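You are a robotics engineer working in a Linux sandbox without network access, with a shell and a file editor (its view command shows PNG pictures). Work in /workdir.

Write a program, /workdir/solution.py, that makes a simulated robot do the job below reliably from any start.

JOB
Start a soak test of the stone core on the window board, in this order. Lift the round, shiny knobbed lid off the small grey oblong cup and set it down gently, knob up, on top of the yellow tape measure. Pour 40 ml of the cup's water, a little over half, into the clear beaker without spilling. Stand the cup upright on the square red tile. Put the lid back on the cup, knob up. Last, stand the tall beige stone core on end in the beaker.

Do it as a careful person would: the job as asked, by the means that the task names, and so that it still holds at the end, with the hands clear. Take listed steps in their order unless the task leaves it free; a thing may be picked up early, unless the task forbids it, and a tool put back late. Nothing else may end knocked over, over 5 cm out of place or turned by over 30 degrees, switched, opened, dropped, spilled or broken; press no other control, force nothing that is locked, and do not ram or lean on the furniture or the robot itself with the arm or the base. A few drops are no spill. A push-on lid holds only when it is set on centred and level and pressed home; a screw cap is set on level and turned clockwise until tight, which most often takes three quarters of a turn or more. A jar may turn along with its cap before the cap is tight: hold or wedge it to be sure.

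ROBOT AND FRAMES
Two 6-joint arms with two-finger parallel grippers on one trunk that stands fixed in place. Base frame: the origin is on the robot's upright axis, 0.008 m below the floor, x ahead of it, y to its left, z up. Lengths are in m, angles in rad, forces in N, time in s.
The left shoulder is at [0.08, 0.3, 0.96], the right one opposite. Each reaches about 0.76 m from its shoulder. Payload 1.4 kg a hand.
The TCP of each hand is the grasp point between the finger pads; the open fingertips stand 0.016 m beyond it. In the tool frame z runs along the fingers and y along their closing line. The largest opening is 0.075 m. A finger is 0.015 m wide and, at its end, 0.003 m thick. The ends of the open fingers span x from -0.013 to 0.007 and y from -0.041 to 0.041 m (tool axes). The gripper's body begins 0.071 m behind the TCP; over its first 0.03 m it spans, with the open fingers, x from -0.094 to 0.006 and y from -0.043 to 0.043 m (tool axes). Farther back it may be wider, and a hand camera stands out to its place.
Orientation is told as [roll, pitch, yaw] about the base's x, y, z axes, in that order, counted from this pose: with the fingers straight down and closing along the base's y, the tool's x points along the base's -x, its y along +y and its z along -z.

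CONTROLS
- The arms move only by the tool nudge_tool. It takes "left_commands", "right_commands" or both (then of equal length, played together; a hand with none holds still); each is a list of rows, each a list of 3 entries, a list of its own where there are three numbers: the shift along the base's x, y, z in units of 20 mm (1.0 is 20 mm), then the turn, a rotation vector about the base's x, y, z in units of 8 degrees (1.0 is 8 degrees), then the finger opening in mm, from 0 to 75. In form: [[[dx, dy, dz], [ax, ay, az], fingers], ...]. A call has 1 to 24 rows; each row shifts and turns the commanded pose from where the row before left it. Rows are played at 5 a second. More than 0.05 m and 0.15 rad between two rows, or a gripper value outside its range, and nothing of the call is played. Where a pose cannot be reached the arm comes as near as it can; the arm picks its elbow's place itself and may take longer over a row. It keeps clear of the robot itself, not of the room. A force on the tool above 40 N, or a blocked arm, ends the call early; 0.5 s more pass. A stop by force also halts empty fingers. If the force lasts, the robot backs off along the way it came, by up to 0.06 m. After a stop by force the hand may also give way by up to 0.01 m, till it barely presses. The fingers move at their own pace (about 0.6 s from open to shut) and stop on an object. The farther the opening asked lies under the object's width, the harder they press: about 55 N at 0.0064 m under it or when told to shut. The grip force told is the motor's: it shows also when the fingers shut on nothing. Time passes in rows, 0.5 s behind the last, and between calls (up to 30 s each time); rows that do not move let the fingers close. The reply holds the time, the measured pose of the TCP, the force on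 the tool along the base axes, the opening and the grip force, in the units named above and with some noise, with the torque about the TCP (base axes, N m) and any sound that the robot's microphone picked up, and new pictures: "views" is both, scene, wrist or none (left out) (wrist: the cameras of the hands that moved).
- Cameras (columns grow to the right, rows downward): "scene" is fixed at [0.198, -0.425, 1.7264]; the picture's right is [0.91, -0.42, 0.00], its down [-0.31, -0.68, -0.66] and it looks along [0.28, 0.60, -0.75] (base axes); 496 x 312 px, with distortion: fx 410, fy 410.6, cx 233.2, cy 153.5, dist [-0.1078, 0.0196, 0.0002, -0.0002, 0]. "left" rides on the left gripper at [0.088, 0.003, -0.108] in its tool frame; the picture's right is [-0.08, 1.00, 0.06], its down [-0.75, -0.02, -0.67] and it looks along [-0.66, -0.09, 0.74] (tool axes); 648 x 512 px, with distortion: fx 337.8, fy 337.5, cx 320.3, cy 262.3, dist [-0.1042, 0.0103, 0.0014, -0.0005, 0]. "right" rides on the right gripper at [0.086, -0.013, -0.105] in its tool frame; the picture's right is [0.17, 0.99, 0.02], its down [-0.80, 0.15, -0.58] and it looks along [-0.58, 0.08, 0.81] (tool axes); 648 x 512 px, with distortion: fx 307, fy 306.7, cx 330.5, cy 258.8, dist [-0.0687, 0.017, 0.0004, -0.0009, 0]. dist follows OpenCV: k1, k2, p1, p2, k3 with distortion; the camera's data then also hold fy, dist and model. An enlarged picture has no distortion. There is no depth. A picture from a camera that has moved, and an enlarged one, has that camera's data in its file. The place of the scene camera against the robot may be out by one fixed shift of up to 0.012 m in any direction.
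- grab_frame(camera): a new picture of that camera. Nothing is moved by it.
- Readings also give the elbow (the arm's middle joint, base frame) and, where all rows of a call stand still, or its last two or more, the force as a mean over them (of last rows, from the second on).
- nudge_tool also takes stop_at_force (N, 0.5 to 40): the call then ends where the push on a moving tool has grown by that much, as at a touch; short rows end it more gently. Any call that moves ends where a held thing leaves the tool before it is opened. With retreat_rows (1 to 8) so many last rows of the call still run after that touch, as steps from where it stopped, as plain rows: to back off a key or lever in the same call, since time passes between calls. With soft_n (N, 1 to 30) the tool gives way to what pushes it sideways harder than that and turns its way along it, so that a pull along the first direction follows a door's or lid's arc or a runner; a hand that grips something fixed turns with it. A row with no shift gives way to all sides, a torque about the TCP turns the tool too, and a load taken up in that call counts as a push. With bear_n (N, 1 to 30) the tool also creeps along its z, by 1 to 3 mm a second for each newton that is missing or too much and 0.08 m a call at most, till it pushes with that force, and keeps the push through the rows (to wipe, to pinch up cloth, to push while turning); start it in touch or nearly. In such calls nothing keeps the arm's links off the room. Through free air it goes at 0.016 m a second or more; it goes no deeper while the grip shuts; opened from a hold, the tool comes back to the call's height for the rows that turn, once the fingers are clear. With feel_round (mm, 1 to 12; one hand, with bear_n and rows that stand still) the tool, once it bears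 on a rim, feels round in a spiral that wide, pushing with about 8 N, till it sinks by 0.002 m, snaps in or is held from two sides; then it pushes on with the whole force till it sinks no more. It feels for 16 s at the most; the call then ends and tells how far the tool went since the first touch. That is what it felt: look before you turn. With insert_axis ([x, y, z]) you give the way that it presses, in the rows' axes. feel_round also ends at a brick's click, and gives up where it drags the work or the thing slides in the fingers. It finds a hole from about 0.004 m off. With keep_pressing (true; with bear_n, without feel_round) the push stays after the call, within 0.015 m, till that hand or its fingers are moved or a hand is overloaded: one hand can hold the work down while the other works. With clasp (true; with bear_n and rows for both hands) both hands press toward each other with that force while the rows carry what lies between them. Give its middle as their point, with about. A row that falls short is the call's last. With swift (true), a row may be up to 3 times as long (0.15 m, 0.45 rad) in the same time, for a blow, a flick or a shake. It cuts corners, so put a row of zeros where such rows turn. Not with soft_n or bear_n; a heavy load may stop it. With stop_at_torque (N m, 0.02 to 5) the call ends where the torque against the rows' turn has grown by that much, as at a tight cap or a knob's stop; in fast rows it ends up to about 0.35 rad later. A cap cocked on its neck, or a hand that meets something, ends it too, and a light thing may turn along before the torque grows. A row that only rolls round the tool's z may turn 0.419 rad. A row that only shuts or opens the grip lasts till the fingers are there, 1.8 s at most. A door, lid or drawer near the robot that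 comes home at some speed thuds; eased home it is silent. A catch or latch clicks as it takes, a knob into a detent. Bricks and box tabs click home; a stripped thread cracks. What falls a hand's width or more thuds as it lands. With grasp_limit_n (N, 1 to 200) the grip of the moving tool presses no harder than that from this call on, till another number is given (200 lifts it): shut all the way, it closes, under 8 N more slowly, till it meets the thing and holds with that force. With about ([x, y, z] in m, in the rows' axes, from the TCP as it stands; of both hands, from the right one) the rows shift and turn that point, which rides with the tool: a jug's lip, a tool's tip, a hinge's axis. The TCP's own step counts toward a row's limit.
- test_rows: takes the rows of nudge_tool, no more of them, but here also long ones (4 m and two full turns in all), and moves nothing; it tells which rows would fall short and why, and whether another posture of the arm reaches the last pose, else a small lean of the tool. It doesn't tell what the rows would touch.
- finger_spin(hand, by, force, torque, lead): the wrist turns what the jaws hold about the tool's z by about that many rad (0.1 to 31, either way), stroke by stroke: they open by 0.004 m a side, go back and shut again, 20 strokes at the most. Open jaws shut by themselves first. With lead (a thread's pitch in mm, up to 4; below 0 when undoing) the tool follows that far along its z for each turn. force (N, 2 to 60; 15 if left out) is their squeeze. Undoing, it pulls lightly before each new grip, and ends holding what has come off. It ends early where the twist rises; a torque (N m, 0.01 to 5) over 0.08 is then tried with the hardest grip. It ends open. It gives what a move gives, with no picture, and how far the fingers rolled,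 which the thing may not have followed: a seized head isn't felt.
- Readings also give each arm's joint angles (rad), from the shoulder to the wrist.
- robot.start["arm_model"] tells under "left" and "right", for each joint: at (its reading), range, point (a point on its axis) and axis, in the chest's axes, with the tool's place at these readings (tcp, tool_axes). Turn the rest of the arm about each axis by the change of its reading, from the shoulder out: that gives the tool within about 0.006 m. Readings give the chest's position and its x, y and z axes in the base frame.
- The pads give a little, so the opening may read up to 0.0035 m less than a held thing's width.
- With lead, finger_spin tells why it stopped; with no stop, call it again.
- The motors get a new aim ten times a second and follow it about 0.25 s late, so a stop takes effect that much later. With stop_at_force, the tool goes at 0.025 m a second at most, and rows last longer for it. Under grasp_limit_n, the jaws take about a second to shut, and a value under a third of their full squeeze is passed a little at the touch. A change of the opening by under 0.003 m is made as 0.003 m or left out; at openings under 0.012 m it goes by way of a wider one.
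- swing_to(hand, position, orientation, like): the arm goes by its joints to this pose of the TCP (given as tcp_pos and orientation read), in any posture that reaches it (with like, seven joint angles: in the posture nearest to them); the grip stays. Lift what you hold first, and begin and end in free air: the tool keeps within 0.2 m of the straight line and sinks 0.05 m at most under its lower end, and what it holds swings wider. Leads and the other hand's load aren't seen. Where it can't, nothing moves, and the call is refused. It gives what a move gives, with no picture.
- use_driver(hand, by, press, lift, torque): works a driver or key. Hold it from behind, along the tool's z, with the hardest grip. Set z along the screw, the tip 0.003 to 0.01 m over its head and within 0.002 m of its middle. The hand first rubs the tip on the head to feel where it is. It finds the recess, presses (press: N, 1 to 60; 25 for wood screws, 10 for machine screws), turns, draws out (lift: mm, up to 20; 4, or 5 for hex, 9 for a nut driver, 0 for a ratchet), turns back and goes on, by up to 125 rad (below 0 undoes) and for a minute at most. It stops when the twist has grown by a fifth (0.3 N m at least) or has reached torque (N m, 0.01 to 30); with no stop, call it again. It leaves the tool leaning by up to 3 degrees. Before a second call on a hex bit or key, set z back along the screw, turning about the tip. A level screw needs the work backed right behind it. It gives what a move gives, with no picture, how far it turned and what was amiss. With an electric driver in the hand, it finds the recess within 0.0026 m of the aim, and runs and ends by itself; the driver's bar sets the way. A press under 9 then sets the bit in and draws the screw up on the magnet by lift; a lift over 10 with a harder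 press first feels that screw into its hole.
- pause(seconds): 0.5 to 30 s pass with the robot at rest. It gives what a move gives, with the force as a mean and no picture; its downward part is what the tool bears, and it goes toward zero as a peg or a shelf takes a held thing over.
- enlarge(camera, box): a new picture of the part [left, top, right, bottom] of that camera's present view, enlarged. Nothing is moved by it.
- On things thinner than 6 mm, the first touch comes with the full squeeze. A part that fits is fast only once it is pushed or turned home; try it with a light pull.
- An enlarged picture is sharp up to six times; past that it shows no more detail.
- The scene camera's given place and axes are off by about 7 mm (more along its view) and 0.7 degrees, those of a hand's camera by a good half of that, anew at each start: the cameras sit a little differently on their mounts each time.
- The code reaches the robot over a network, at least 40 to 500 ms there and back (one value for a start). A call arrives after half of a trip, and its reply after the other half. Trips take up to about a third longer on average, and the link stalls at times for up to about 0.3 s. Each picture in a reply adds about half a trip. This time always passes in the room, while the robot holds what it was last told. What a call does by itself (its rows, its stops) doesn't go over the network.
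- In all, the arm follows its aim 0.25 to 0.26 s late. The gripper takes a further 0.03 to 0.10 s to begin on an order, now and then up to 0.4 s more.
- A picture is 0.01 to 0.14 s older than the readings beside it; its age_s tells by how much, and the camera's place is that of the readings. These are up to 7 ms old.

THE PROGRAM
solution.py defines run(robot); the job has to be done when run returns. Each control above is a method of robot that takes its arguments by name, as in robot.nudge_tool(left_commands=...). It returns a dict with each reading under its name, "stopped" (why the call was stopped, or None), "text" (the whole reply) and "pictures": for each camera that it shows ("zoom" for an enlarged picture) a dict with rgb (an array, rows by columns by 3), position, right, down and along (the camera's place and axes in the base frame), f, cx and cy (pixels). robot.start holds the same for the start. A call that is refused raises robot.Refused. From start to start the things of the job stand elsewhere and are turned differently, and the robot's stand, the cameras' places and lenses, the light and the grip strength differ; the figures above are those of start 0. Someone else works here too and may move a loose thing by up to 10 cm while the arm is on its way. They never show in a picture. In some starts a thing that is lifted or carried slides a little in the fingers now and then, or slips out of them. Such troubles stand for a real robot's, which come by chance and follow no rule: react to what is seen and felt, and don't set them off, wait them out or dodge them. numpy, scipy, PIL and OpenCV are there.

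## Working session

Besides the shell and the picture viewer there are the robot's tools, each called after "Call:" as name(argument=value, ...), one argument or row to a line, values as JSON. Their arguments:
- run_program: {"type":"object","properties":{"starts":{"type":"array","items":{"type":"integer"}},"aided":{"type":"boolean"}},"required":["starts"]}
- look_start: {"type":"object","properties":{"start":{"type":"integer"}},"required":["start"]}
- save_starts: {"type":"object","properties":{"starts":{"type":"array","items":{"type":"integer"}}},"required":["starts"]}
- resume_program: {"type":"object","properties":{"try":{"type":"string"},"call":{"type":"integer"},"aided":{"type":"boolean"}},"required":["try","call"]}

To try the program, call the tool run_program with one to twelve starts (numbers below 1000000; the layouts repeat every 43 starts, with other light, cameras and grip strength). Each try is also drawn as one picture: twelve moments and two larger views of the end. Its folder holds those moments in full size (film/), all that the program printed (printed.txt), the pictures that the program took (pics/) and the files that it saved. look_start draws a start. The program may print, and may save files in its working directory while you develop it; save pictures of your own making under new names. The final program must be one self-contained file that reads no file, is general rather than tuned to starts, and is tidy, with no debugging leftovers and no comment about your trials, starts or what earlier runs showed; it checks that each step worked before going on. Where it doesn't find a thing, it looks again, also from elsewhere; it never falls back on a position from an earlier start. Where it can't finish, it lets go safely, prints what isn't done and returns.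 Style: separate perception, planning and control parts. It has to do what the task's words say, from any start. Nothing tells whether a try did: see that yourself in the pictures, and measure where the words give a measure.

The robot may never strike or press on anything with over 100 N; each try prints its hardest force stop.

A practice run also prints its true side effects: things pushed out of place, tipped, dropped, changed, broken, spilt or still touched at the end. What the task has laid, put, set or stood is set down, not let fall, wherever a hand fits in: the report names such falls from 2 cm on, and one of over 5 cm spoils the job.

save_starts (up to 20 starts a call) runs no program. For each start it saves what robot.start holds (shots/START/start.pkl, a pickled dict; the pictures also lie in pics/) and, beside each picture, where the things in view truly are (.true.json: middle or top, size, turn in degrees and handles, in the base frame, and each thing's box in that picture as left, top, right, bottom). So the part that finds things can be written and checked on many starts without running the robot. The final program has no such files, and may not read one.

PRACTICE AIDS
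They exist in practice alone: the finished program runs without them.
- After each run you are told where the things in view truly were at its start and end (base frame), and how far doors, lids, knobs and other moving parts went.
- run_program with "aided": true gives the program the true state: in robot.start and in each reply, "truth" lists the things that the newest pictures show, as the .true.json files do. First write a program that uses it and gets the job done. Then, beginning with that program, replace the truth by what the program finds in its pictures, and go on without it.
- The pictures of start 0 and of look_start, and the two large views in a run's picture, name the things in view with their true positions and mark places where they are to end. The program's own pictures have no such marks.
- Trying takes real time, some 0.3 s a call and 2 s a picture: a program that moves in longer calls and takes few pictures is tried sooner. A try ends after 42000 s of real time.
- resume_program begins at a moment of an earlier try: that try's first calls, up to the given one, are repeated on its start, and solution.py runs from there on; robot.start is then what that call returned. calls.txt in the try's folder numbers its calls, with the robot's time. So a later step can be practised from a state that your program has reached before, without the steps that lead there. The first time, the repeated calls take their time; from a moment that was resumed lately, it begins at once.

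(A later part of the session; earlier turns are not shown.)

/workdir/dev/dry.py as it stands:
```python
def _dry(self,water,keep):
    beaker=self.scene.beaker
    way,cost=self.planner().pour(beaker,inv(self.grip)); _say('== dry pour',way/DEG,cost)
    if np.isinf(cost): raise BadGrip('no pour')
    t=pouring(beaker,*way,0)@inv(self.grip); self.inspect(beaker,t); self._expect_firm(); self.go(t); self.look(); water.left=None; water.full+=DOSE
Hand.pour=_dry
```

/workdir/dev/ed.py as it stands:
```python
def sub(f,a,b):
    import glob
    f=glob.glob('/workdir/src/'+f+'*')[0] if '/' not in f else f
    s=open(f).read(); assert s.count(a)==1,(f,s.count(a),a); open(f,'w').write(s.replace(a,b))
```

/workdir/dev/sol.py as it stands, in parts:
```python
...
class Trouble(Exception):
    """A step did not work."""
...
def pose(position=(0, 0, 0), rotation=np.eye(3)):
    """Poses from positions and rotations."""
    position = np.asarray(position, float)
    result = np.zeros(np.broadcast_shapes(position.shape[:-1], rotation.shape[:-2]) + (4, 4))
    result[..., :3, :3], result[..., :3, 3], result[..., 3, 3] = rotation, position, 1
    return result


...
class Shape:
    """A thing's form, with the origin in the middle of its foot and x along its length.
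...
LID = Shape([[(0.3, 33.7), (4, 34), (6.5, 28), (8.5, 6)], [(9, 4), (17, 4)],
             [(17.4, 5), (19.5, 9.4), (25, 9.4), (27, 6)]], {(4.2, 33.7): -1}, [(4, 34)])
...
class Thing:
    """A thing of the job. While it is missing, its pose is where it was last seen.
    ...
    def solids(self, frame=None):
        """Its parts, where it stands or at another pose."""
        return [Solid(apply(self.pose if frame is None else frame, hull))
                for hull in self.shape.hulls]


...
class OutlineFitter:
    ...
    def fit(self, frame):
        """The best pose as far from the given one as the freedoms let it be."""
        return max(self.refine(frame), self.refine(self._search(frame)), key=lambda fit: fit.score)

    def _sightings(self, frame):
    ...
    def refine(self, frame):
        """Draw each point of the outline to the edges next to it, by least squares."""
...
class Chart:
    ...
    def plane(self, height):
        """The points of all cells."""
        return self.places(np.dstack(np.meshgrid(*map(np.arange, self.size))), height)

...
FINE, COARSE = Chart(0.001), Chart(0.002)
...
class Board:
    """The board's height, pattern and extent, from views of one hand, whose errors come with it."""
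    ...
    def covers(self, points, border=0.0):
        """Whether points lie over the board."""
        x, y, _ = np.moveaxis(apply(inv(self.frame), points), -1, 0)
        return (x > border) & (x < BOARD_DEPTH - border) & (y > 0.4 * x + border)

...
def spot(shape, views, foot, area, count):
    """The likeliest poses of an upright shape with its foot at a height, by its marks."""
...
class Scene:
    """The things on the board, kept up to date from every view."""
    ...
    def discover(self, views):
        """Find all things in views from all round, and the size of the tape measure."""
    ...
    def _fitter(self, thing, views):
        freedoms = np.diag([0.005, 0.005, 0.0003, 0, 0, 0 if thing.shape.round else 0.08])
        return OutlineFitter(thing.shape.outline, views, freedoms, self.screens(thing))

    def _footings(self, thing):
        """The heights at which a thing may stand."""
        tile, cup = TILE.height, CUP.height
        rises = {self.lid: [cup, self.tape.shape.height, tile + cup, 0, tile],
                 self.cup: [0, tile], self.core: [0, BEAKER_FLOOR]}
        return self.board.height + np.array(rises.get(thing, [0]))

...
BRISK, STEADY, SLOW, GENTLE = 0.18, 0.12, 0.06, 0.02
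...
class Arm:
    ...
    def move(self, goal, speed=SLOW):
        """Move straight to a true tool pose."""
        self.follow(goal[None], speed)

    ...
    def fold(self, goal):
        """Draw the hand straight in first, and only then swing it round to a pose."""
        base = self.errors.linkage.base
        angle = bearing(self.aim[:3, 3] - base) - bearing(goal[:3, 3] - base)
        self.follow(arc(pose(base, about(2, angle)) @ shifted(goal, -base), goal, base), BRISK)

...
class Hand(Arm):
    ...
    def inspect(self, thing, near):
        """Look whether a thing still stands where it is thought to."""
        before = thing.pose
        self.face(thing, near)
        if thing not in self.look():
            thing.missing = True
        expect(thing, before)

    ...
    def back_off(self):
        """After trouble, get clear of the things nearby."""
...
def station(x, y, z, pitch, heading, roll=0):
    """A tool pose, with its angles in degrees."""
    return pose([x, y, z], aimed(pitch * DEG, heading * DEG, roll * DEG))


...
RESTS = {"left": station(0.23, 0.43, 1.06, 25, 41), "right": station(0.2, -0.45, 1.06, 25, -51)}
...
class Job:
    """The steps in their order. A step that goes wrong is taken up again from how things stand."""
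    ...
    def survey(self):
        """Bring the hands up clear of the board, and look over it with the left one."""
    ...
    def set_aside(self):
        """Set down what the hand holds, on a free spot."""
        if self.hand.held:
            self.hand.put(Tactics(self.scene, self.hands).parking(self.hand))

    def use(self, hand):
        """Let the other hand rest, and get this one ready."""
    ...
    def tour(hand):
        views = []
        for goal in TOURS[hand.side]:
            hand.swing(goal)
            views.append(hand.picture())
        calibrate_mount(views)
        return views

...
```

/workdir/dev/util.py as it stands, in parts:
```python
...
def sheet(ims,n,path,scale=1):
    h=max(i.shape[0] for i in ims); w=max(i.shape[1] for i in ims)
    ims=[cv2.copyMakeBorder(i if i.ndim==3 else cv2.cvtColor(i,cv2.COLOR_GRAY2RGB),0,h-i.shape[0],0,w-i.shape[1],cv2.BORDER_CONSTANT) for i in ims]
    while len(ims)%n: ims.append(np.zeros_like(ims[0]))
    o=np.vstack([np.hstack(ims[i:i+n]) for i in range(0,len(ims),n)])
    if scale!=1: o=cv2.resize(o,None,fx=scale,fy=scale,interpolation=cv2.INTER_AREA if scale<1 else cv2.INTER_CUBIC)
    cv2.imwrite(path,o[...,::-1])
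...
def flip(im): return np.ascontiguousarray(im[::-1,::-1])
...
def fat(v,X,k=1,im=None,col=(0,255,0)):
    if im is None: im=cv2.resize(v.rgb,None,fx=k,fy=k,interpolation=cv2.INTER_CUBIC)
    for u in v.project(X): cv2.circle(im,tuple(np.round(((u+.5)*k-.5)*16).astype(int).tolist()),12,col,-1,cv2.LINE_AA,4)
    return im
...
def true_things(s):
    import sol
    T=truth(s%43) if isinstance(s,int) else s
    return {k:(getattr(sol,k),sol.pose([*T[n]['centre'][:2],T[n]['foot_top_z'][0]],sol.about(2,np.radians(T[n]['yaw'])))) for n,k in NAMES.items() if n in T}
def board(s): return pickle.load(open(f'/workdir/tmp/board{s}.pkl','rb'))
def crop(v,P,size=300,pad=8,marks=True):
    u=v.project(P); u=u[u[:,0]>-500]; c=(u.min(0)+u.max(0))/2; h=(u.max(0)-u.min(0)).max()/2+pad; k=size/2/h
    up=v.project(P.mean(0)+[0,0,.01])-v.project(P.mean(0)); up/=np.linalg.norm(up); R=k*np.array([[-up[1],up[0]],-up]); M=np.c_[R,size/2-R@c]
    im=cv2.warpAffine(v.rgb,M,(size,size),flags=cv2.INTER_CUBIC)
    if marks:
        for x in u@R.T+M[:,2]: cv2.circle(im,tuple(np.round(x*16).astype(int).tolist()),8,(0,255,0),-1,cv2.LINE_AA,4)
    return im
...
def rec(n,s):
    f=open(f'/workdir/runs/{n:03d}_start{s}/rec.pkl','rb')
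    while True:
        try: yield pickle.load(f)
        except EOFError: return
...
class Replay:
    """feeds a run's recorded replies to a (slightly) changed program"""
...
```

```bash
cd /workdir && cat src/30_views.py; sed -n 1,200p dev/util.py | cut -c1-220
```

```text
# ======================================================================================
# Perception: pictures, and fitting outlines to their edges
# ======================================================================================

class Lens:
    """A camera's projection."""

    def __init__(self, picture):
        self.focal = np.array([picture["f"], picture.get("fy", picture["f"])], float)
        self.centre = np.array([picture["cx"], picture["cy"]], float) - 0.5
        self.bend = [float(k) for k in picture.get("dist", np.zeros(4))[:4]]
        self.size = np.array(picture["rgb"].shape[1::-1])

    def _distort(self, flat):
        k1, k2, p1, p2 = self.bend
        x, y = flat[..., 0], flat[..., 1]
        r = x * x + y * y
        gain = 1 + r * (k1 + k2 * r)
        return np.stack([x * gain + 2 * p1 * x * y + p2 * (r + 2 * x * x),
                         y * gain + p1 * (r + 2 * y * y) + 2 * p2 * x * y], -1)

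    def pixels(self, points):
        """Pixels of points in the camera's frame; what lies behind falls outside the picture."""
        depth = np.maximum(points[..., 2], 0.5 * np.hypot(points[..., 0], points[..., 1]) + 1e-9)
        flat = self._distort(points[..., :2] / depth[..., None])
        return np.where((depth > points[..., 2])[..., None], -1e3, flat * self.focal + self.centre)

    def rays(self, pixels):
        """The lines of sight through pixels, in the camera's frame."""
        flat = seen = (pixels - self.centre) / self.focal
        for _ in range(10 if any(self.bend) else 0):
            flat = np.clip(flat + seen - self._distort(flat), -2, 2)
        return np.concatenate([flat, np.ones_like(flat[..., :1])], -1)

    def frames(self, pixels, border=3):
        """Whether pixels lie in the picture."""
        return ((pixels >= border) & (pixels < self.size - border)).all(-1)


def camera_pose(picture):
    """The camera's pose as a picture's data give it."""
    axes = np.column_stack([picture["right"], picture["down"], picture["along"]])
    return pose(picture["position"], Rotation.from_matrix(axes).as_matrix())


class View:
    """A picture from a hand's camera, with what is known of that hand."""

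    def __init__(self, picture, errors, posture):
        self.rgb = picture["rgb"]
        self.lens = Lens(picture)
        self.given = camera_pose(picture)
        self.errors, self.posture = errors, posture
        self.place()

    def place(self):
        """Work out the true poses of the camera and its tool from the errors known by now."""
        self.pose, self.tool = self.errors.correct(self.given, self.posture)

    def carried_to(self, tool):
        """The view, as if its tool had this pose."""
        view = copy(self)
        view.pose, view.tool = tool @ inv(self.tool) @ self.pose, tool
        return view

    @property
    def eye(self):
        return self.pose[:3, 3]

    def scale(self, point):
        """Pixels to the metre at a point."""
        return self.lens.focal[0] / norm(point - self.eye)

    @cached_property
    def tones(self):
        """The picture's smoothed logarithm, in which contrasts don't depend on the light."""
        return cv2.GaussianBlur(np.log(self.rgb.astype(np.float32) + 20), (0, 0), 0.7)

    def normals(self, points, tangents):
        """The directions in the picture that lie across edges, to their left."""
        along = self.project(points + 1e-4 * tangents) - self.project(points)
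        return along[..., ::-1] * [1, -1] / (norm(along, axis=-1, keepdims=True) + 1e-12)

    def project(self, points):
        return self.lens.pixels((points - self.eye) @ self.pose[:3, :3])

    def cast(self, rays, height):
        """Where lines of sight meet a level plane."""
        rays = rays @ self.pose[:3, :3].T
        return self.eye + rays * ((self.eye[2] - height) / np.maximum(-rays[..., 2:], 1e-3))

    def sees(self, points, screens=()):
        """Whether points show in the picture, hidden neither by the hand nor by the screens."""
        seen, into_tool = self.lens.frames(self.project(points)), inv(self.tool)
        for solid in screens:
            seen[seen] = ~solid.hides(self.eye, points[seen])
        for solid in hand_solids(round(self.posture.opening, 3)):
            seen[seen] = ~solid.hides(apply(into_tool, self.eye), apply(into_tool, points[seen]))
        return seen


def sample(image, pixels):
    """An image's values at a two-dimensional array of pixels."""
    return cv2.remap(image, pixels.astype(np.float32), None, cv2.INTER_LINEAR,
                     borderMode=cv2.BORDER_REPLICATE)


class EdgeProbe:
    """The picture's edges that lie across an expected outline, near each of its points."""

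    STEP = 0.5

    def __init__(self, view, outline, reach):
        points, tangents, shades = outline
        self.view, self.points = view, points
        self.pixels = view.project(points)
        self.normals = view.normals(points, tangents)
        along = self.normals[:, ::-1] * [1, -1]
        offsets = np.arange(-reach - 1, reach + 1.01, self.STEP)
        spots = self.pixels[:, None] + offsets[:, None] * self.normals[:, None]
        left, middle, right = (sample(view.tones, spots + shift * along[:, None])
                               for shift in (-1.5, 0, 1.5))
        change = np.gradient((left + middle + right) / 3, self.STEP, axis=1)
        across = norm(change, axis=2) * (change.sum(2) * shades[:, None] <= 0)
        askew = norm(right - left, axis=2) / 3
        before, here, after = across[:, :-2], across[:, 1:-1], across[:, 2:]
        peak = (here > before) & (here >= after)
        fine = 0.5 * (after - before) / np.maximum(2 * here - before - after, 1e-9)
        self.offsets = offsets[1:-1] + self.STEP * np.where(peak, fine, 0)
        self.weights = peak * here**2 / (here**2 + 0.03**2 + (3 * askew[:, 1:-1])**2)

    def nearest(self, expected, width):
        """For each point, the offset of the edges near the expected one, and their weight."""
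        weights = self.weights * np.exp(-0.5 * ((self.offsets - expected[:, None]) / width)**2)
        total = weights.sum(1)
        return (weights * self.offsets).sum(1) / (total + 1e-9), total

    def slopes(self, centre, freedoms):
        """How far each point moves across the outline (pixels) with each freedom."""
        moves = freedoms[:, None, :3] + np.cross(freedoms[:, None, 3:], self.points - centre)
        moved = self.view.project(self.points + 1e-3 * moves) - self.pixels
        return (moved * self.normals).sum(-1).T / 1e-3


@dataclass
class Fit:
    """A fitted pose, with three measures from 0 to 1.

    shown: the share of the outline in view. score: how clear and near the edges are along it.
    support: the share of it that has an edge, in the direction where that is least.
    """
    pose: np.ndarray
    shown: float = 0.0
    score: float = 0.0
    support: float = 0.0

    @property
    def merit(self):
        return self.score * self.support

    @classmethod
    def judged(cls, frame, shown, weights, normals):
        borne = normals[weights > 0.15]
        shares = np.linalg.solve(normals.T @ normals + 0.5 * np.eye(2), borne.T @ borne)
        return cls(frame, shown, np.minimum(weights, 1).mean(), np.linalg.eigvals(shares).real.min())


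def doubled(normals):
    """Directions as vectors of twice their angle, which are the same for both ways."""
    x, y = normals[..., 0], normals[..., 1]
    return np.stack([x * x - y * y, 2 * x * y], -1)


def grain(tones, blur):
    """The doubled direction across the edge at each pixel; nearly 1 long where it is clear."""
    tones = cv2.GaussianBlur(tones, (0, 0), blur)
    x, y = (cv2.Scharr(tones, -1, 1 - k, k, scale=blur / 32) for k in (0, 1))
    xx, yy, xy = (cv2.transform(a * b, np.ones((1, 3))) for a, b in ((x, x), (y, y), (x, y)))
    strength = xx + yy + 0.02**2
    return cv2.GaussianBlur(cv2.merge([(xx - yy) / strength, 2 * xy / strength]), (0, 0), blur)


class OutlineFitter:
    """Moves a frame until its outline lies on the edges in some views.

    outline(eye) gives points and tangents in the frame. Each row of freedoms is a step that the
    frame may take, as long as it is likely to be. Screens hide parts of it; None hides nothing.
    """

    def __init__(self, outline, views, freedoms, screens=()):
        self.outline, self.views, self.freedoms, self.screens = outline, views, freedoms, screens

    def fit(self, frame):
        """The best pose as far from the given one as the freedoms let it be."""
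        return max(self.refine(frame), self.refine(self._search(frame)), key=lambda fit: fit.score)

    def _sightings(self, frame):
        for view in self.views:
            points, tangents, shades = self.outline(apply(inv(frame), view.eye))
            points, tangents = apply(frame, points), tangents @ frame[:3, :3].T
            seen = (view.lens.frames(view.project(points)) if self.screens is None
                    else view.sees(points, self.screens))
            if seen.sum() >= 10:
                yield view, (points[seen], tangents[seen], shades[seen]), seen.mean()

    def _search(self, frame):
        """Try many poses, widely at first and then around the best."""
        random, best = np.random.default_rng(0), np.zeros(len(self.freedoms))
        reach = norm(self.freedoms[:, :3], axis=1).max()
        for spread in (1.0, 0.3):
            tries = best + spread * random.standard_normal((400, len(best)))
            moves = nudged(frame, tries @ self.freedoms) @ inv(frame)
            scores = -0.2 * (tries**2).sum(1)
            for view, (points, tangents, _), _ in self._sightings(frame):
                points, tangents = points[::2], tangents[::2]
                blur = max(0.8, spread * reach * view.scale(frame[:3, 3]) / 7)
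                pixels = np.clip(view.project(apply(moves, points)), 0, view.lens.size - 1)
                (left, top), (right, bottom) = np.int32([pixels.min((0, 1)), pixels.max((0, 1))])
                found = sample(grain(view.tones[top:bottom + 2, left:right + 2], blur),
                               pixels - [left, top])
                scores += (found * doubled(view.normals(points, tangents))).sum((1, 2))
            best = tries[scores.argmax()]
        return nudged(frame, best @ self.freedoms)

    def refine(self, frame):
        """Draw each point of the outline to the edges next to it, by least squares."""
        fit, taken = Fit(frame), np.zeros(len(self.freedoms))
        for widths in ((2.5, 2.5, 2, 2, 1.5), (1.5, 1.2, 1, 1, 1)):
            sightings = list(self._sightings(frame))
            if not sightings:
                return fit
            probes = [EdgeProbe(view, outline, 6) for view, outline, _ in sightings]
            slopes = [probe.slopes(frame[:3, 3], self.freedoms) for probe in probes]
            step = np.zeros(len(taken))
            for width in widths:
                matrix, vector, found = np.eye(len(taken)), -taken, []
                for probe, slope in zip(probes, slopes):
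                    offsets, weights = probe.nearest(slope @ step, width)
                    found.append(weights)
                    weights = weights / (weights + 0.3)
                    matrix = matrix + slope.T @ (slope * weights[:, None])
                    vector = vector + slope.T @ (offsets * weights)
                step = np.linalg.solve(matrix, vector)
            frame, taken = nudged(frame, step @ self.freedoms), taken + step
            fit = Fit.judged(frame, max(shown for _, _, shown in sightings), np.concatenate(found),
                             np.vstack([probe.normals for probe in probes]))
        return fit
import json,pickle,numpy as np,cv2
def truth(i):
    T={}
    for c in ['scene','left','right']:
        for t in json.load(open(f'/workdir/shots/{i}/pics/000_{c}.true.json'))['things']: T[t['name']]=t
    return T
def start(i): return pickle.load(open(f'/workdir/shots/{i}/start.pkl','rb'))
def proj(p,X):
    X=np.asarray(X,float); d=X-p['position']
    z=d@p['along']; x=d@p['right']/z; y=d@p['down']/z
    k=p.get('dist',np.zeros(5)); r=x*x+y*y; g=1+k[0]*r+k[1]*r*r
    return np.stack([p['f']*(x*g+2*k[2]*x*y+k[3]*(r+2*x*x))+p['cx'],p.get('fy',p['f'])*(y*g+k[2]*(r+2*y*y)+2*k[3]*x*y)+p['cy']],-1)
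def sheet(ims,n,path,scale=1):
    h=max(i.shape[0] for i in ims); w=max(i.shape[1] for i in ims)
    ims=[cv2.copyMakeBorder(i if i.ndim==3 else cv2.cvtColor(i,cv2.COLOR_GRAY2RGB),0,h-i.shape[0],0,w-i.shape[1],cv2.BORDER_CONSTANT) for i in ims]
    while len(ims)%n: ims.append(np.zeros_like(ims[0]))
    o=np.vstack([np.hstack(ims[i:i+n]) for i in range(0,len(ims),n)])
    if scale!=1: o=cv2.resize(o,None,fx=scale,fy=scale,interpolation=cv2.INTER_AREA if scale<1 else cv2.INTER_CUBIC)
    cv2.imwrite(path,o[...,::-1])
def circ(c,r,z,n=48):
    a=np.linspace(0,2*np.pi,n); return np.c_[c[0]+r*np.cos(a),c[1]+r*np.sin(a),z+0*a]
def rect(c,s,yaw,z):
    a=np.radians(yaw); u=np.array([np.cos(a),np.sin(a)]); v=np.array([-u[1],u[0]])
    P=[np.r_[np.array(c[:2])+i*u*s[0]/2+j*v*s[1]/2,z] for i,j in [(1,1),(1,-1),(-1,-1),(-1,1),(1,1)]]
    return np.vstack([np.linspace(P[i],P[i+1],10) for i in range(4)])
def curves(T):
    C=[]
    for n,t in T.items():
        if n in('plug',): C.append(circ(t['centre'],.034,t['foot_top_z'][0]))
        if n in('test beaker','stone core'): C+=[circ(t['centre'],t['size'][1]/2,z) for z in t['foot_top_z']]
        if n in('gauging cup','lifted quarry tile','tape measure'): C+=[rect(t['centre'],t['size'],t['yaw'],z) for z in t['foot_top_z']]
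    return C
def draw(p,C,col=(0,255,0),im=None):
    im=p['rgb'].copy() if im is None else im
    for c in C:
        d=c-p['position']
        if ((d@p['along'])<0.4*np.linalg.norm(d,axis=1)).any(): continue
        cv2.polylines(im,[np.round(proj(p,c)*16).astype(np.int32)],False,col,1,cv2.LINE_AA,4)
    return im
def runlog(n,s="*"):
    import glob; return pickle.load(open(glob.glob(f'/workdir/runs/{n:03d}_start{s}/log.pkl')[0],'rb'))
def flip(im): return np.ascontiguousarray(im[::-1,::-1])
def posture_of(r,side,link,load=0):
    import sol
    from scipy.spatial.transform import Rotation
    T=sol.pose(r[side+'_tcp_pos'],Rotation.from_euler('xyz',r[side+'_orientation']).as_matrix()@sol.FINGERS_DOWN)
    q=link.inverse(T)[0]; P=sol.Posture(T,q,r[side+'_opening'],load)
    if 'cmd' in r and r['cmd'][0]==side: P.way=-np.tanh((q-link.inverse(sol.pose(*r['cmd'][1:]))[0])/.004)
    return P
def dots(v,X,im=None,col=(0,255,0),k=1):
    if im is None: im=cv2.resize(v.rgb,None,fx=k,fy=k,interpolation=cv2.INTER_CUBIC)
    for u in v.project(X):
        x,y=np.round((u+.5)*k-.5).astype(int)
        if 0<=x<im.shape[1] and 0<=y<im.shape[0]: im[y,x]=col
    return im
def fat(v,X,k=1,im=None,col=(0,255,0)):
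    if im is None: im=cv2.resize(v.rgb,None,fx=k,fy=k,interpolation=cv2.INTER_CUBIC)
    for u in v.project(X): cv2.circle(im,tuple(np.round(((u+.5)*k-.5)*16).astype(int).tolist()),12,col,-1,cv2.LINE_AA,4)
    return im
def mkview(d,P,E):
    import sol
    v=sol.View.__new__(sol.View); v.rgb=d['rgb']; v.lens=sol.Lens.__new__(sol.Lens); v.lens.__dict__=d['lens']; v.given=d['given']; v.errors=E; v.posture=sol.Posture(**P) if P else None; v.place(); return v
def survey(s):
    import sol,glob
    o=pickle.load(open(sorted(glob.glob(f'/workdir/runs/*_start{s}/survey.pkl'))[-1],'rb')); E=sol.ArmErrors(sol.Linkage(start(s%43),'left'))
    return [mkview(d,P,E) for d,P in o['views']],o
NAMES={'plug':'LID','gauging cup':'CUP','test beaker':'BEAKER','stone core':'CORE','lifted quarry tile':'TILE','tape measure':'TAPE'}
def true_things(s):
    import sol
    T=truth(s%43) if isinstance(s,int) else s
    return {k:(getattr(sol,k),sol.pose([*T[n]['centre'][:2],T[n]['foot_top_z'][0]],sol.about(2,np.radians(T[n]['yaw'])))) for n,k in NAMES.items() if n in T}
def board(s): return pickle.load(open(f'/workdir/tmp/board{s}.pkl','rb'))
def crop(v,P,size=300,pad=8,marks=True):
    u=v.project(P); u=u[u[:,0]>-500]; c=(u.min(0)+u.max(0))/2; h=(u.max(0)-u.min(0)).max()/2+pad; k=size/2/h
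    up=v.project(P.mean(0)+[0,0,.01])-v.project(P.mean(0)); up/=np.linalg.norm(up); R=k*np.array([[-up[1],up[0]],-up]); M=np.c_[R,size/2-R@c]
    im=cv2.warpAffine(v.rgb,M,(size,size),flags=cv2.INTER_CUBIC)
    if marks:
        for x in u@R.T+M[:,2]: cv2.circle(im,tuple(np.round(x*16).astype(int).tolist()),8,(0,255,0),-1,cv2.LINE_AA,4)
    return im
def true_scene(s):
    import sol,types
    T=truth(s%43); B=sol.Board.__new__(sol.Board); B.height=T['gauging cup']['foot_top_z'][0]
    c=np.array([t['centre'] for n,t in T.items() if n.startswith('scrap')] or [t['centre'] for n,t in T.items() if n.startswith('yello')])[0]; l=np.array(T['laser level']['centre']) if 'laser level' in T else c+[0,.82,0]
    R=sol.about(2,sol.bearing(l-c)-sol.bearing(np.array([.142,.926,0])-loc)); o=c-R@loc; B.frame=sol.pose([*o[:2],B.height],R); S=sol.Scene(B)
    for k,(sh,P) in true_things(s).items(): t=getattr(S,k.lower()); t.pose=P; t.missing=False
    return S
def arm(s,side):
    import sol,types
    return sol.Hand(types.SimpleNamespace(start=start(s%43)),side)
def rec(n,s):
    f=open(f'/workdir/runs/{n:03d}_start{s}/rec.pkl','rb')
    while True:
        try: yield pickle.load(f)
        except EOFError: return
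def calls(n,s,lo=0,hi=10**6):
    i=-1
    for name,k,r in rec(n,s):
        if name!='joints': i+=1
        if i>hi: return
        if i>=lo: yield i,name,k,r
class Replay:
    """feeds a run's recorded replies to a (slightly) changed program"""
    Refused=KeyError
    def __init__(s,n,st,stop=10**6): s.it=((a,b,c) for a,b,c in rec(n,st) if a!='joints'); s.start=next(s.it)[2]; s.n=0; s.stop=stop; s.truth={}
    def __getattr__(s,name):
        def call(**k):
            if s.n>=s.stop: raise StopIteration
            a,b,c=next(s.it); s.n+=1; assert a==name,(s.n,a,name)
            s.truth.update({t['name']:t for t in c.get('truth') or []})
            return c
        return call
```

```bash
cd /workdir && cat > tmp/f1.py <<'E'
# cache the surveys of all recorded runs: (views, Board, truth)
import sys,glob,re,pickle,os; sys.path.insert(0,'dev')
import numpy as np, cv2; cv2.setNumThreads(1)
import util, sol
from sol import *
for d in sorted(glob.glob('runs/*/rec.pkl')):
    n,s=map(int,re.findall(r'(\d+)_start(\d+)',d)[0])
    if n<13 or os.path.exists(f'tmp/sv_{n}_{s}.pkl'): continue
    R=util.Replay(n,s); j=Job(R)
    try:
        j.right.fold(RESTS["right"]); j.left.move(station(0.29, 0.3, 1.06, 18, 0), BRISK)
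        views=j.tour(j.left); B=Board(views,.85)
    except Exception as e: print(n,s,'fail',repr(e)); continue
    for v in views: v.__dict__.pop('tones',None)
    pickle.dump((views,B),open(f'tmp/sv_{n}_{s}.pkl','wb')); print(n,s)
E
cat > tmp/f2.py <<'E'
import sys,glob,re,pickle,os; sys.path.insert(0,'dev')
import numpy as np, cv2; cv2.setNumThreads(1)
import util, sol
from sol import *
files=sys.argv[1:] or sorted(glob.glob('tmp/sv_*.pkl'))+sorted(glob.glob('tmp/board*.pkl'))
for f in files:
    s=int(re.findall(r'(\d+)\.pkl',f)[0]); views,B=pickle.load(open(f,'rb')); T=util.true_things(s)
    S=Scene(B); out=[]
    def find(self,thing,views):
        fitter = self._fitter(thing, views)
        area = self.board.covers(COARSE.plane(self.board.height), 0.005)
        fits = [fitter.refine(frame) for foot in self._footings(thing) for frame in spot(thing.shape, views, foot, area, 3)]
        P=T[thing.name.split()[0].upper()][1]
        good=[f for f in fits if norm(f.pose[:3,3]-P[:3,3])<.025]; bad=[f for f in fits if norm(f.pose[:3,3]-P[:3,3])>=.025]
        w=lambda L:'%d/%d/%d'%tuple(100*x for x in max([(f.support,f.score,f.shown) for f in L] or [(0,0,0)]))
        out.append('%s %s vs %s'%(thing.name[:4],w(good),w(bad)))
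        return real(self,thing,views)
    real=Scene.find; Scene.find=find; S.discover(views); Scene.find=real
    print(f[4:-4],' | '.join(out),[t.name for t in S.things if t.missing or norm(t.foot-T[t.name.split()[0].upper()][1][:3,3])>.025])
E
python3 dev/build.py >/dev/null; export OMP_NUM_THREADS=1; python3 tmp/f1.py; python3 tmp/f2.py; python3 dev/build.py dev/spy.py dev/dry.py; cat dev/build.py
```

```text
13 17
13 2 fail AssertionError((2, 'grab_frame', 'nudge_tool'))
13 26 fail AssertionError((2, 'grab_frame', 'nudge_tool'))
13 29
13 3
13 9 fail AssertionError((2, 'grab_frame', 'nudge_tool'))
sv_13_17 lid 82/59/100 vs 78/49/100 | cup 87/62/80 vs 36/20/100 | tape 80/59/100 vs 43/24/100 | core 95/74/100 vs 40/27/100 | beak 88/65/100 vs 35/19/82 | tile 97/81/100 vs 50/42/100 []
sv_13_29 lid 74/48/100 vs 73/51/100 | cup 48/32/100 vs 25/16/100 | tape 73/53/100 vs 38/18/100 | core 95/74/100 vs 45/30/100 | beak 76/48/90 vs 23/13/100 | tile 99/77/100 vs 55/40/100 | cup 52/34/100 vs 25/16/100 ['lid', 'cup']
sv_13_3 lid 83/60/100 vs 74/48/100 | cup 85/58/79 vs 39/22/100 | tape 79/60/100 vs 32/15/100 | core 90/64/100 vs 35/19/100 | beak 89/64/100 vs 27/14/100 | tile 98/83/100 vs 55/40/93 []
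board0 lid 81/57/100 vs 75/53/100 | cup 90/69/77 vs 28/17/100 | tape 85/58/100 vs 42/27/100 | core 93/68/100 vs 43/27/100 | beak 85/60/100 vs 26/14/92 | tile 97/83/100 vs 48/38/100 []
board11 lid 83/58/100 vs 51/35/100 | cup 83/59/78 vs 43/27/79 | tape 77/64/100 vs 42/29/100 | core 89/73/86 vs 52/34/100 | beak 87/58/87 vs 31/17/87 | tile 99/84/100 vs 63/43/100 []
board13 lid 79/57/100 vs 72/47/100 | cup 85/59/80 vs 40/22/98 | tape 79/58/100 vs 24/39/13 | core 92/65/100 vs 31/17/100 | beak 85/59/100 vs 28/16/87 | tile 99/87/100 vs 65/48/100 []
board19 lid 73/52/100 vs 76/56/100 | cup 71/47/100 vs 36/19/100 | tape 86/63/100 vs 26/14/100 | core 90/66/100 vs 35/19/100 | beak 84/59/91 vs 33/17/100 | tile 97/80/100 vs 48/37/100 ['lid']
board2 lid 81/60/100 vs 71/45/100 | cup 91/64/80 vs 26/15/100 | tape 88/62/100 vs 50/26/100 | core 96/75/100 vs 39/20/100 | beak 85/56/100 vs 28/14/90 | tile 97/82/100 vs 56/42/100 []
board23 lid 83/62/100 vs 79/52/100 | cup 89/67/79 vs 47/29/94 | tape 90/67/100 vs 65/27/46 | core 95/79/84 vs 50/34/100 | beak 88/66/100 vs 34/19/88 | tile 99/83/100 vs 64/46/95 []
board27 lid 76/58/100 vs 76/51/100 | cup 84/54/72 vs 45/25/100 | tape 74/54/100 vs 41/26/100 | core 92/60/100 vs 56/31/100 | beak 86/60/100 vs 31/18/100 | tile 96/78/100 vs 58/33/100 []
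board29 lid 75/49/100 vs 73/50/100 | cup 47/32/100 vs 25/15/100 | tape 73/52/100 vs 17/14/100 | core 95/75/100 vs 44/28/100 | beak 76/48/89 vs 22/13/100 | tile 98/76/100 vs 54/40/100 | cup 51/33/100 vs 25/15/100 ['lid', 'cup']
board31 lid 78/54/100 vs 72/47/100 | cup 87/56/80 vs 29/17/100 | tape 85/63/100 vs 32/17/100 | core 92/61/100 vs 34/20/100 | beak 88/66/100 vs 25/13/100 | tile 97/75/100 vs 44/32/100 []
board6 lid 82/55/100 vs 68/42/100 | cup 80/51/79 vs 30/14/100 | tape 73/59/100 vs 40/26/100 | core 93/73/76 vs 44/29/100 | beak 84/53/100 vs 28/14/100 | tile 98/82/100 vs 53/41/100 []
import glob,sys
def build(extra=()):
    return '\n\n'.join(open(f).read().rstrip('\n')+'\n' for f in sorted(glob.glob('/workdir/src/*.py'))+list(extra))
if __name__=='__main__':
    open('/workdir/dev/sol.py','w').write(build())
    open('/workdir/solution.py','w').write(build(sys.argv[1:]))
```

```bash
cd /workdir && sed -i 's/        j.right.fold(RESTS\["right"\]); j.left.move(station(0.29, 0.3, 1.06, 18, 0), BRISK)/        if j.left.aim[2,3]<1: j.right.fold(RESTS["right"]); j.left.move(station(0.29, 0.3, 1.06, 18, 0), BRISK)/' tmp/f1.py && export OMP_NUM_THREADS=1 && python3 tmp/f1.py && cat > tmp/f3.py <<'E'
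import sys,glob,re,pickle,os; sys.path.insert(0,'dev')
import numpy as np, cv2; cv2.setNumThreads(1)
import util, sol
from sol import *
np.set_printoptions(precision=3,suppress=True)
ims=[]
for f in ['tmp/sv_13_29.pkl','tmp/board19.pkl']:
    s=int(re.findall(r'(\d+)\.pkl',f)[0]); views,B=pickle.load(open(f,'rb')); T=util.true_things(s)
    S=Scene(B); thing=S.lid; fitter=S._fitter(thing,views); area = B.covers(COARSE.plane(B.height), 0.005)
    fits = [fitter.refine(frame) for foot in S._footings(thing) for frame in spot(thing.shape, views, foot, area, 3)]
    fits.sort(key=lambda f:-f.support)
    for k,ft in enumerate(fits[:5]):
        near=min(T,key=lambda k:norm((T[k][1]-ft.pose)[:2,3])); print(s,'%.2f %.2f'%(ft.support,ft.score),near,(ft.pose-T[near][1])[:3,3],ft.pose[2,3]-B.height)
        if k<2:
            row=[util.crop(v,o[0],200,25) for v,o,sh in fitter._sightings(ft.pose)][:7]
            ims+=row+[row[0]*0]*(7-len(row))
util.sheet(ims,7,'tmp/a.png')
E
python3 tmp/f3.py
```

```text
13 2
13 26
13 9
29 0.74 0.49 LID [ 0.003 -0.007  0.   ] 0.07519092703597907
29 0.73 0.51 BEAKER [ 0.003 -0.007  0.   ] 0.0001793696349435825
29 0.50 0.29 LID [ 0.049 -0.03  -0.021] 0.05423199783312449
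29 0.46 0.27 TILE [ 0.003 -0.009  0.02 ] 0.01950829081453931
29 0.45 0.26 BEAKER [-0.011 -0.002  0.095] 0.09532689959788265
19 0.76 0.57 BEAKER [-0.016 -0.011  0.005] 0.0005158959604008029
19 0.74 0.53 LID [-0.017 -0.01   0.004] 0.07496039637752183
19 0.41 0.27 BEAKER [-0.033 -0.006  0.021] 0.017069005712183505
19 0.40 0.27 BEAKER [-0.026 -0.007  0.1  ] 0.09540465695117006
19 0.37 0.20 TILE [-0.013 -0.008  0.024] 0.019515559404062355
```

View /workdir/tmp/a.png

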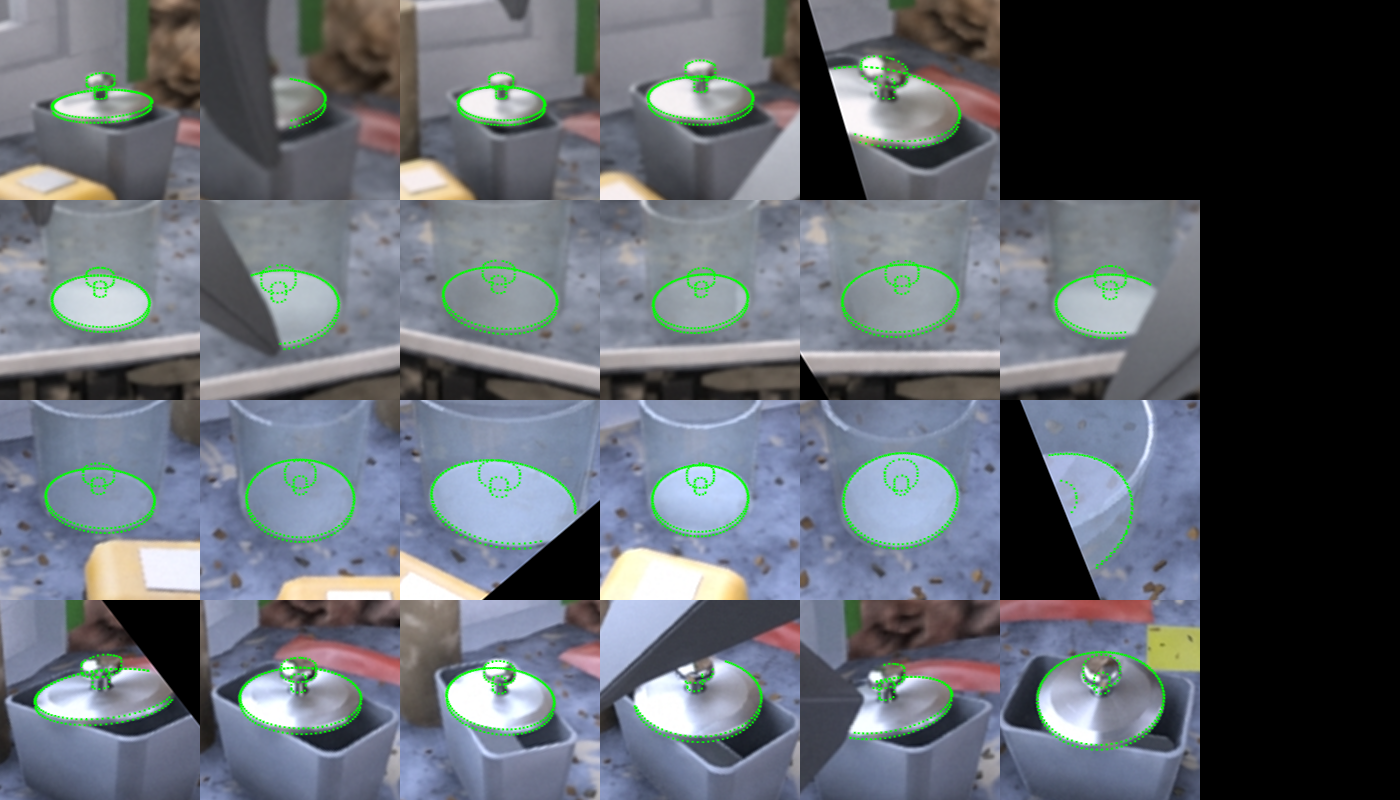

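```bash
cd /workdir && cat > tmp/f4.py <<'E'
import sys,glob,re,pickle,os; sys.path.insert(0,'dev')
import numpy as np, cv2; cv2.setNumThreads(1)
import util, sol
from sol import *
R=util.Replay(13,29,28); j=Job(R)
try: j.survey()
except StopIteration: pass
v=j.left.view; S=j.scene; print(R.n,S.cup.missing,S.cup.foot)
F=S._fitter(S.cup,[v]); f=F.refine(S.cup.pose); print(f.shown,f.score,f.support)
o=next(F._sightings(S.cup.pose))[1]
util.sheet([util.flip(util.fat(v,o[0],1))],1,'tmp/a.png')
E
OMP_NUM_THREADS=1 python3 tmp/f4.py
```

```text
28 False [0.64940896 0.13764316 0.86823321]
0.9686411149825784 0.2990223286295574 0.5800379275706891
```

View /workdir/tmp/a.png

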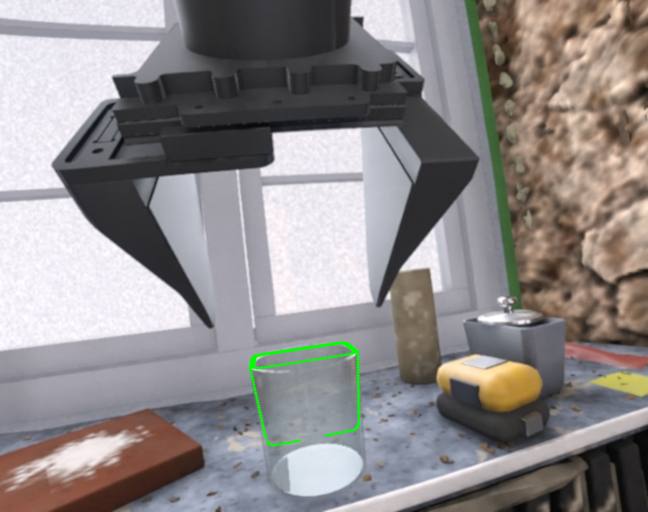

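```bash
cd /workdir && cat dev/ed.py && python3 - <<'E'
import sys; sys.path.insert(0,'dev')
from ed import sub
sub('40','''        for thing in 2 * self.things:
''','''        for thing in [self.beaker, *self.things, *self.things]:
''')
sub('40','''        fitter = self._fitter(thing, views)
        area = self''','''        fitter = self._fitter(thing, views)
        if thing is not self.core and not self.beaker.missing:
            # The beaker's edges mustn't pass for those of something behind it.
            fitter.screens += self.beaker.solids()
        area = self''')
sub('40','''        if fits:
            thing.pose, thing.missing''','''        if thing is self.lid:
            knob = self._fitter(replace(thing, shape=KNOB), views)
            fits = [fit for fit in fits if knob.refine(fit.pose).support > 0.45]
        if fits:
            thing.pose, thing.missing''')
sub('25','''CUP = Shape([[(0, 39.3''','''KNOB = Shape(LID.parts[1:], {}, LID.marks)
CUP = Shape([[(0, 39.3''')
E
python3 dev/build.py; sed -i "s|        return real(self,thing,views)|        if thing is self.lid: K=self._fitter(replace(thing,shape=KNOB),views); out.append('knob %s vs %s'%(w([K.refine(f.pose) for f in good if f.support>.6]),w([K.refine(f.pose) for f in bad if f.support>.6])))\n        return real(self,thing,views)|" tmp/f2.py; OMP_NUM_THREADS=1 python3 tmp/f2.py
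```

```text
def sub(f,a,b):
    import glob
    f=glob.glob('/workdir/src/'+f+'*')[0] if '/' not in f else f
    s=open(f).read(); assert s.count(a)==1,(f,s.count(a),a); open(f,'w').write(s.replace(a,b))
sv_13_17 beak 88/65/100 vs 32/17/100 | lid 82/59/100 vs 78/49/100 | knob 77/47/100 vs 19/10/100 | cup 87/62/80 vs 36/20/100 | tape 80/59/100 vs 43/24/100 | core 95/74/100 vs 40/27/100 | tile 97/81/100 vs 50/42/100 []
sv_13_2 beak 85/56/100 vs 27/14/100 | lid 81/60/100 vs 70/44/100 | knob 74/49/100 vs 20/11/100 | cup 92/66/80 vs 32/17/75 | tape 86/63/100 vs 49/28/100 | core 96/78/100 vs 34/18/76 | tile 98/82/100 vs 57/43/100 []
sv_13_26 beak 82/51/100 vs 25/12/100 | lid 82/58/100 vs 69/40/100 | knob 68/48/100 vs 26/12/100 | cup 84/54/78 vs 36/18/98 | tape 87/59/100 vs 28/15/100 | core 91/63/89 vs 28/13/100 | tile 96/74/100 vs 43/31/100 []
sv_13_29 beak 78/51/100 vs 23/13/100 | lid 74/48/100 vs 73/51/100 | knob 64/40/100 vs 17/11/100 | cup 60/41/77 vs 25/16/100 | tape 73/53/100 vs 38/18/100 | core 95/74/100 vs 45/30/100 | tile 99/77/100 vs 55/40/100 []
sv_13_3 beak 89/64/100 vs 27/14/100 | lid 83/60/100 vs 74/48/100 | knob 83/57/100 vs 16/12/100 | cup 85/58/79 vs 39/22/100 | tape 79/60/100 vs 32/15/100 | core 90/64/100 vs 35/19/100 | tile 98/83/100 vs 55/40/93 []
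sv_13_9 beak 86/59/100 vs 26/14/100 | lid 78/58/100 vs 75/47/100 | knob 65/46/100 vs 15/12/100 | cup 91/68/80 vs 34/23/100 | tape 67/51/100 vs 29/17/100 | core 90/66/100 vs 38/26/100 | tile 98/83/100 vs 37/22/90 []
board0 beak 85/60/100 vs 24/12/100 | lid 81/57/100 vs 75/53/100 | knob 75/51/100 vs 16/10/100 | cup 90/69/77 vs 28/17/100 | tape 85/58/100 vs 42/27/100 | core 93/68/100 vs 43/27/100 | tile 97/83/100 vs 48/38/100 []
board11 beak 75/51/100 vs 31/16/100 | lid 83/58/100 vs 51/35/100 | knob 78/54/100 vs 0/0/0 | cup 83/59/78 vs 43/27/79 | tape 77/64/100 vs 42/29/100 | core 89/73/86 vs 52/34/100 | tile 99/84/100 vs 63/43/100 []
board13 beak 85/59/100 vs 26/15/100 | lid 79/57/100 vs 72/47/100 | knob 76/52/100 vs 24/13/100 | cup 85/59/80 vs 40/22/98 | tape 79/58/100 vs 24/39/13 | core 92/65/100 vs 31/17/100 | tile 99/87/100 vs 65/48/100 []
board19 beak 85/61/100 vs 33/17/100 | lid 73/52/100 vs 76/56/100 | knob 67/43/100 vs 6/8/100 | cup 85/59/81 vs 36/20/94 | tape 86/63/100 vs 26/14/100 | core 90/66/100 vs 35/19/100 | tile 97/80/100 vs 48/37/100 []
board2 beak 85/56/100 vs 26/14/100 | lid 81/60/100 vs 71/45/100 | knob 74/48/100 vs 15/9/100 | cup 91/64/80 vs 26/15/100 | tape 88/62/100 vs 50/26/100 | core 96/75/100 vs 39/20/100 | tile 97/82/100 vs 56/42/100 []
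board23 beak 88/66/100 vs 31/17/100 | lid 83/62/100 vs 79/52/100 | knob 73/48/100 vs 28/15/100 | cup 89/67/79 vs 47/29/94 | tape 90/67/100 vs 65/27/46 | core 95/79/84 vs 50/34/100 | tile 99/83/100 vs 64/46/95 []
board27 beak 86/60/100 vs 31/18/100 | lid 76/58/100 vs 76/51/100 | knob 74/50/100 vs 18/12/100 | cup 84/54/72 vs 45/25/100 | tape 74/54/100 vs 41/26/100 | core 92/60/100 vs 56/31/100 | tile 96/78/100 vs 58/33/100 []
board29 beak 78/52/100 vs 22/13/100 | lid 75/49/100 vs 73/50/100 | knob 64/41/100 vs 16/10/100 | cup 60/40/77 vs 25/15/100 | tape 73/52/100 vs 17/14/100 | core 95/75/100 vs 44/28/100 | tile 98/76/100 vs 54/40/100 []
board31 beak 88/66/100 vs 25/13/100 | lid 78/54/100 vs 72/47/100 | knob 60/43/100 vs 13/10/100 | cup 87/56/80 vs 29/17/100 | tape 85/63/100 vs 32/17/100 | core 92/61/100 vs 34/20/100 | tile 97/75/100 vs 44/32/100 []
board6 beak 84/53/100 vs 28/14/100 | lid 82/55/100 vs 68/42/100 | knob 70/45/100 vs 6/4/100 | cup 80/51/79 vs 30/14/100 | tape 73/59/100 vs 40/26/100 | core 93/73/76 vs 44/29/100 | tile 98/82/100 vs 53/41/100 []
```

```bash
cd /workdir && cat src/00_head.py && python3 - <<'E'
import sys; sys.path.insert(0,'dev')
from ed import sub
sub('40','''Thing("lid", LID, 0.64,''','''Thing("lid", LID, 0.6,''')
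E
```

```text
"""Start a soak test: lid aside, 40 ml into the beaker, cup on the tile, lid back, core in.

The parts, in order: geometry, models of the robot and the things, perception, planning,
control, and the job itself. Lengths are in m, angles in rad, poses are 4 x 4 matrices.
"""
from contextlib import contextmanager, suppress
from copy import copy
from dataclasses import dataclass, field, replace
from functools import cached_property, lru_cache, partial
from itertools import combinations, product, zip_longest

import cv2
import numpy as np
from numpy.linalg import inv, norm
from scipy.optimize import brentq
from scipy.signal import find_peaks
from scipy.spatial import ConvexHull
from scipy.spatial.transform import Rotation

DEG = np.pi / 180
ML = 1e-6
DOSE = 40 * ML
UP = np.array([0.0, 0.0, 1.0])


class Trouble(Exception):
    """A step did not work."""


class BadGrip(Trouble):
    """A hand can't do its task with the grip that it has."""


class NoOutlook(Trouble):
    """A hand can't go where its camera would show a thing."""
```

```bash
cd /workdir && python3 - <<'E'
import sys; sys.path.insert(0,'dev')
from ed import sub
sub('00','''class NoOutlook(Trouble):''','''class NoPlan(Trouble):
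    """As things seem to stand, no hand can do a task."""


class NoOutlook(Trouble):''')
sub('50','''raise Trouble(f"no hand can bring''','''raise NoPlan(f"no hand can bring''')
sub('90','''                with suppress(Trouble):
                    if isinstance(trouble, BadGrip):
                        self.set_aside()
                    else:
                        self.hand.back_off()
        return False
''','''                remedies = {BadGrip: self.set_aside, NoPlan: self.look_over}
                with suppress(Trouble):
                    remedies.get(type(trouble), self.hand.back_off)()
        return False
''')
sub('90','''    def search(self):''','''    def look_over(self):
        """Look at each thing once more."""
        self.use(self.left)
        for thing in self.scene.things:
            with suppress(Trouble):
                self.hand.inspect(thing, self.hand.aim)

    def search(self):''')
E
python3 dev/build.py dev/spy.py dev/dry.py
```

```text
(no output)
```

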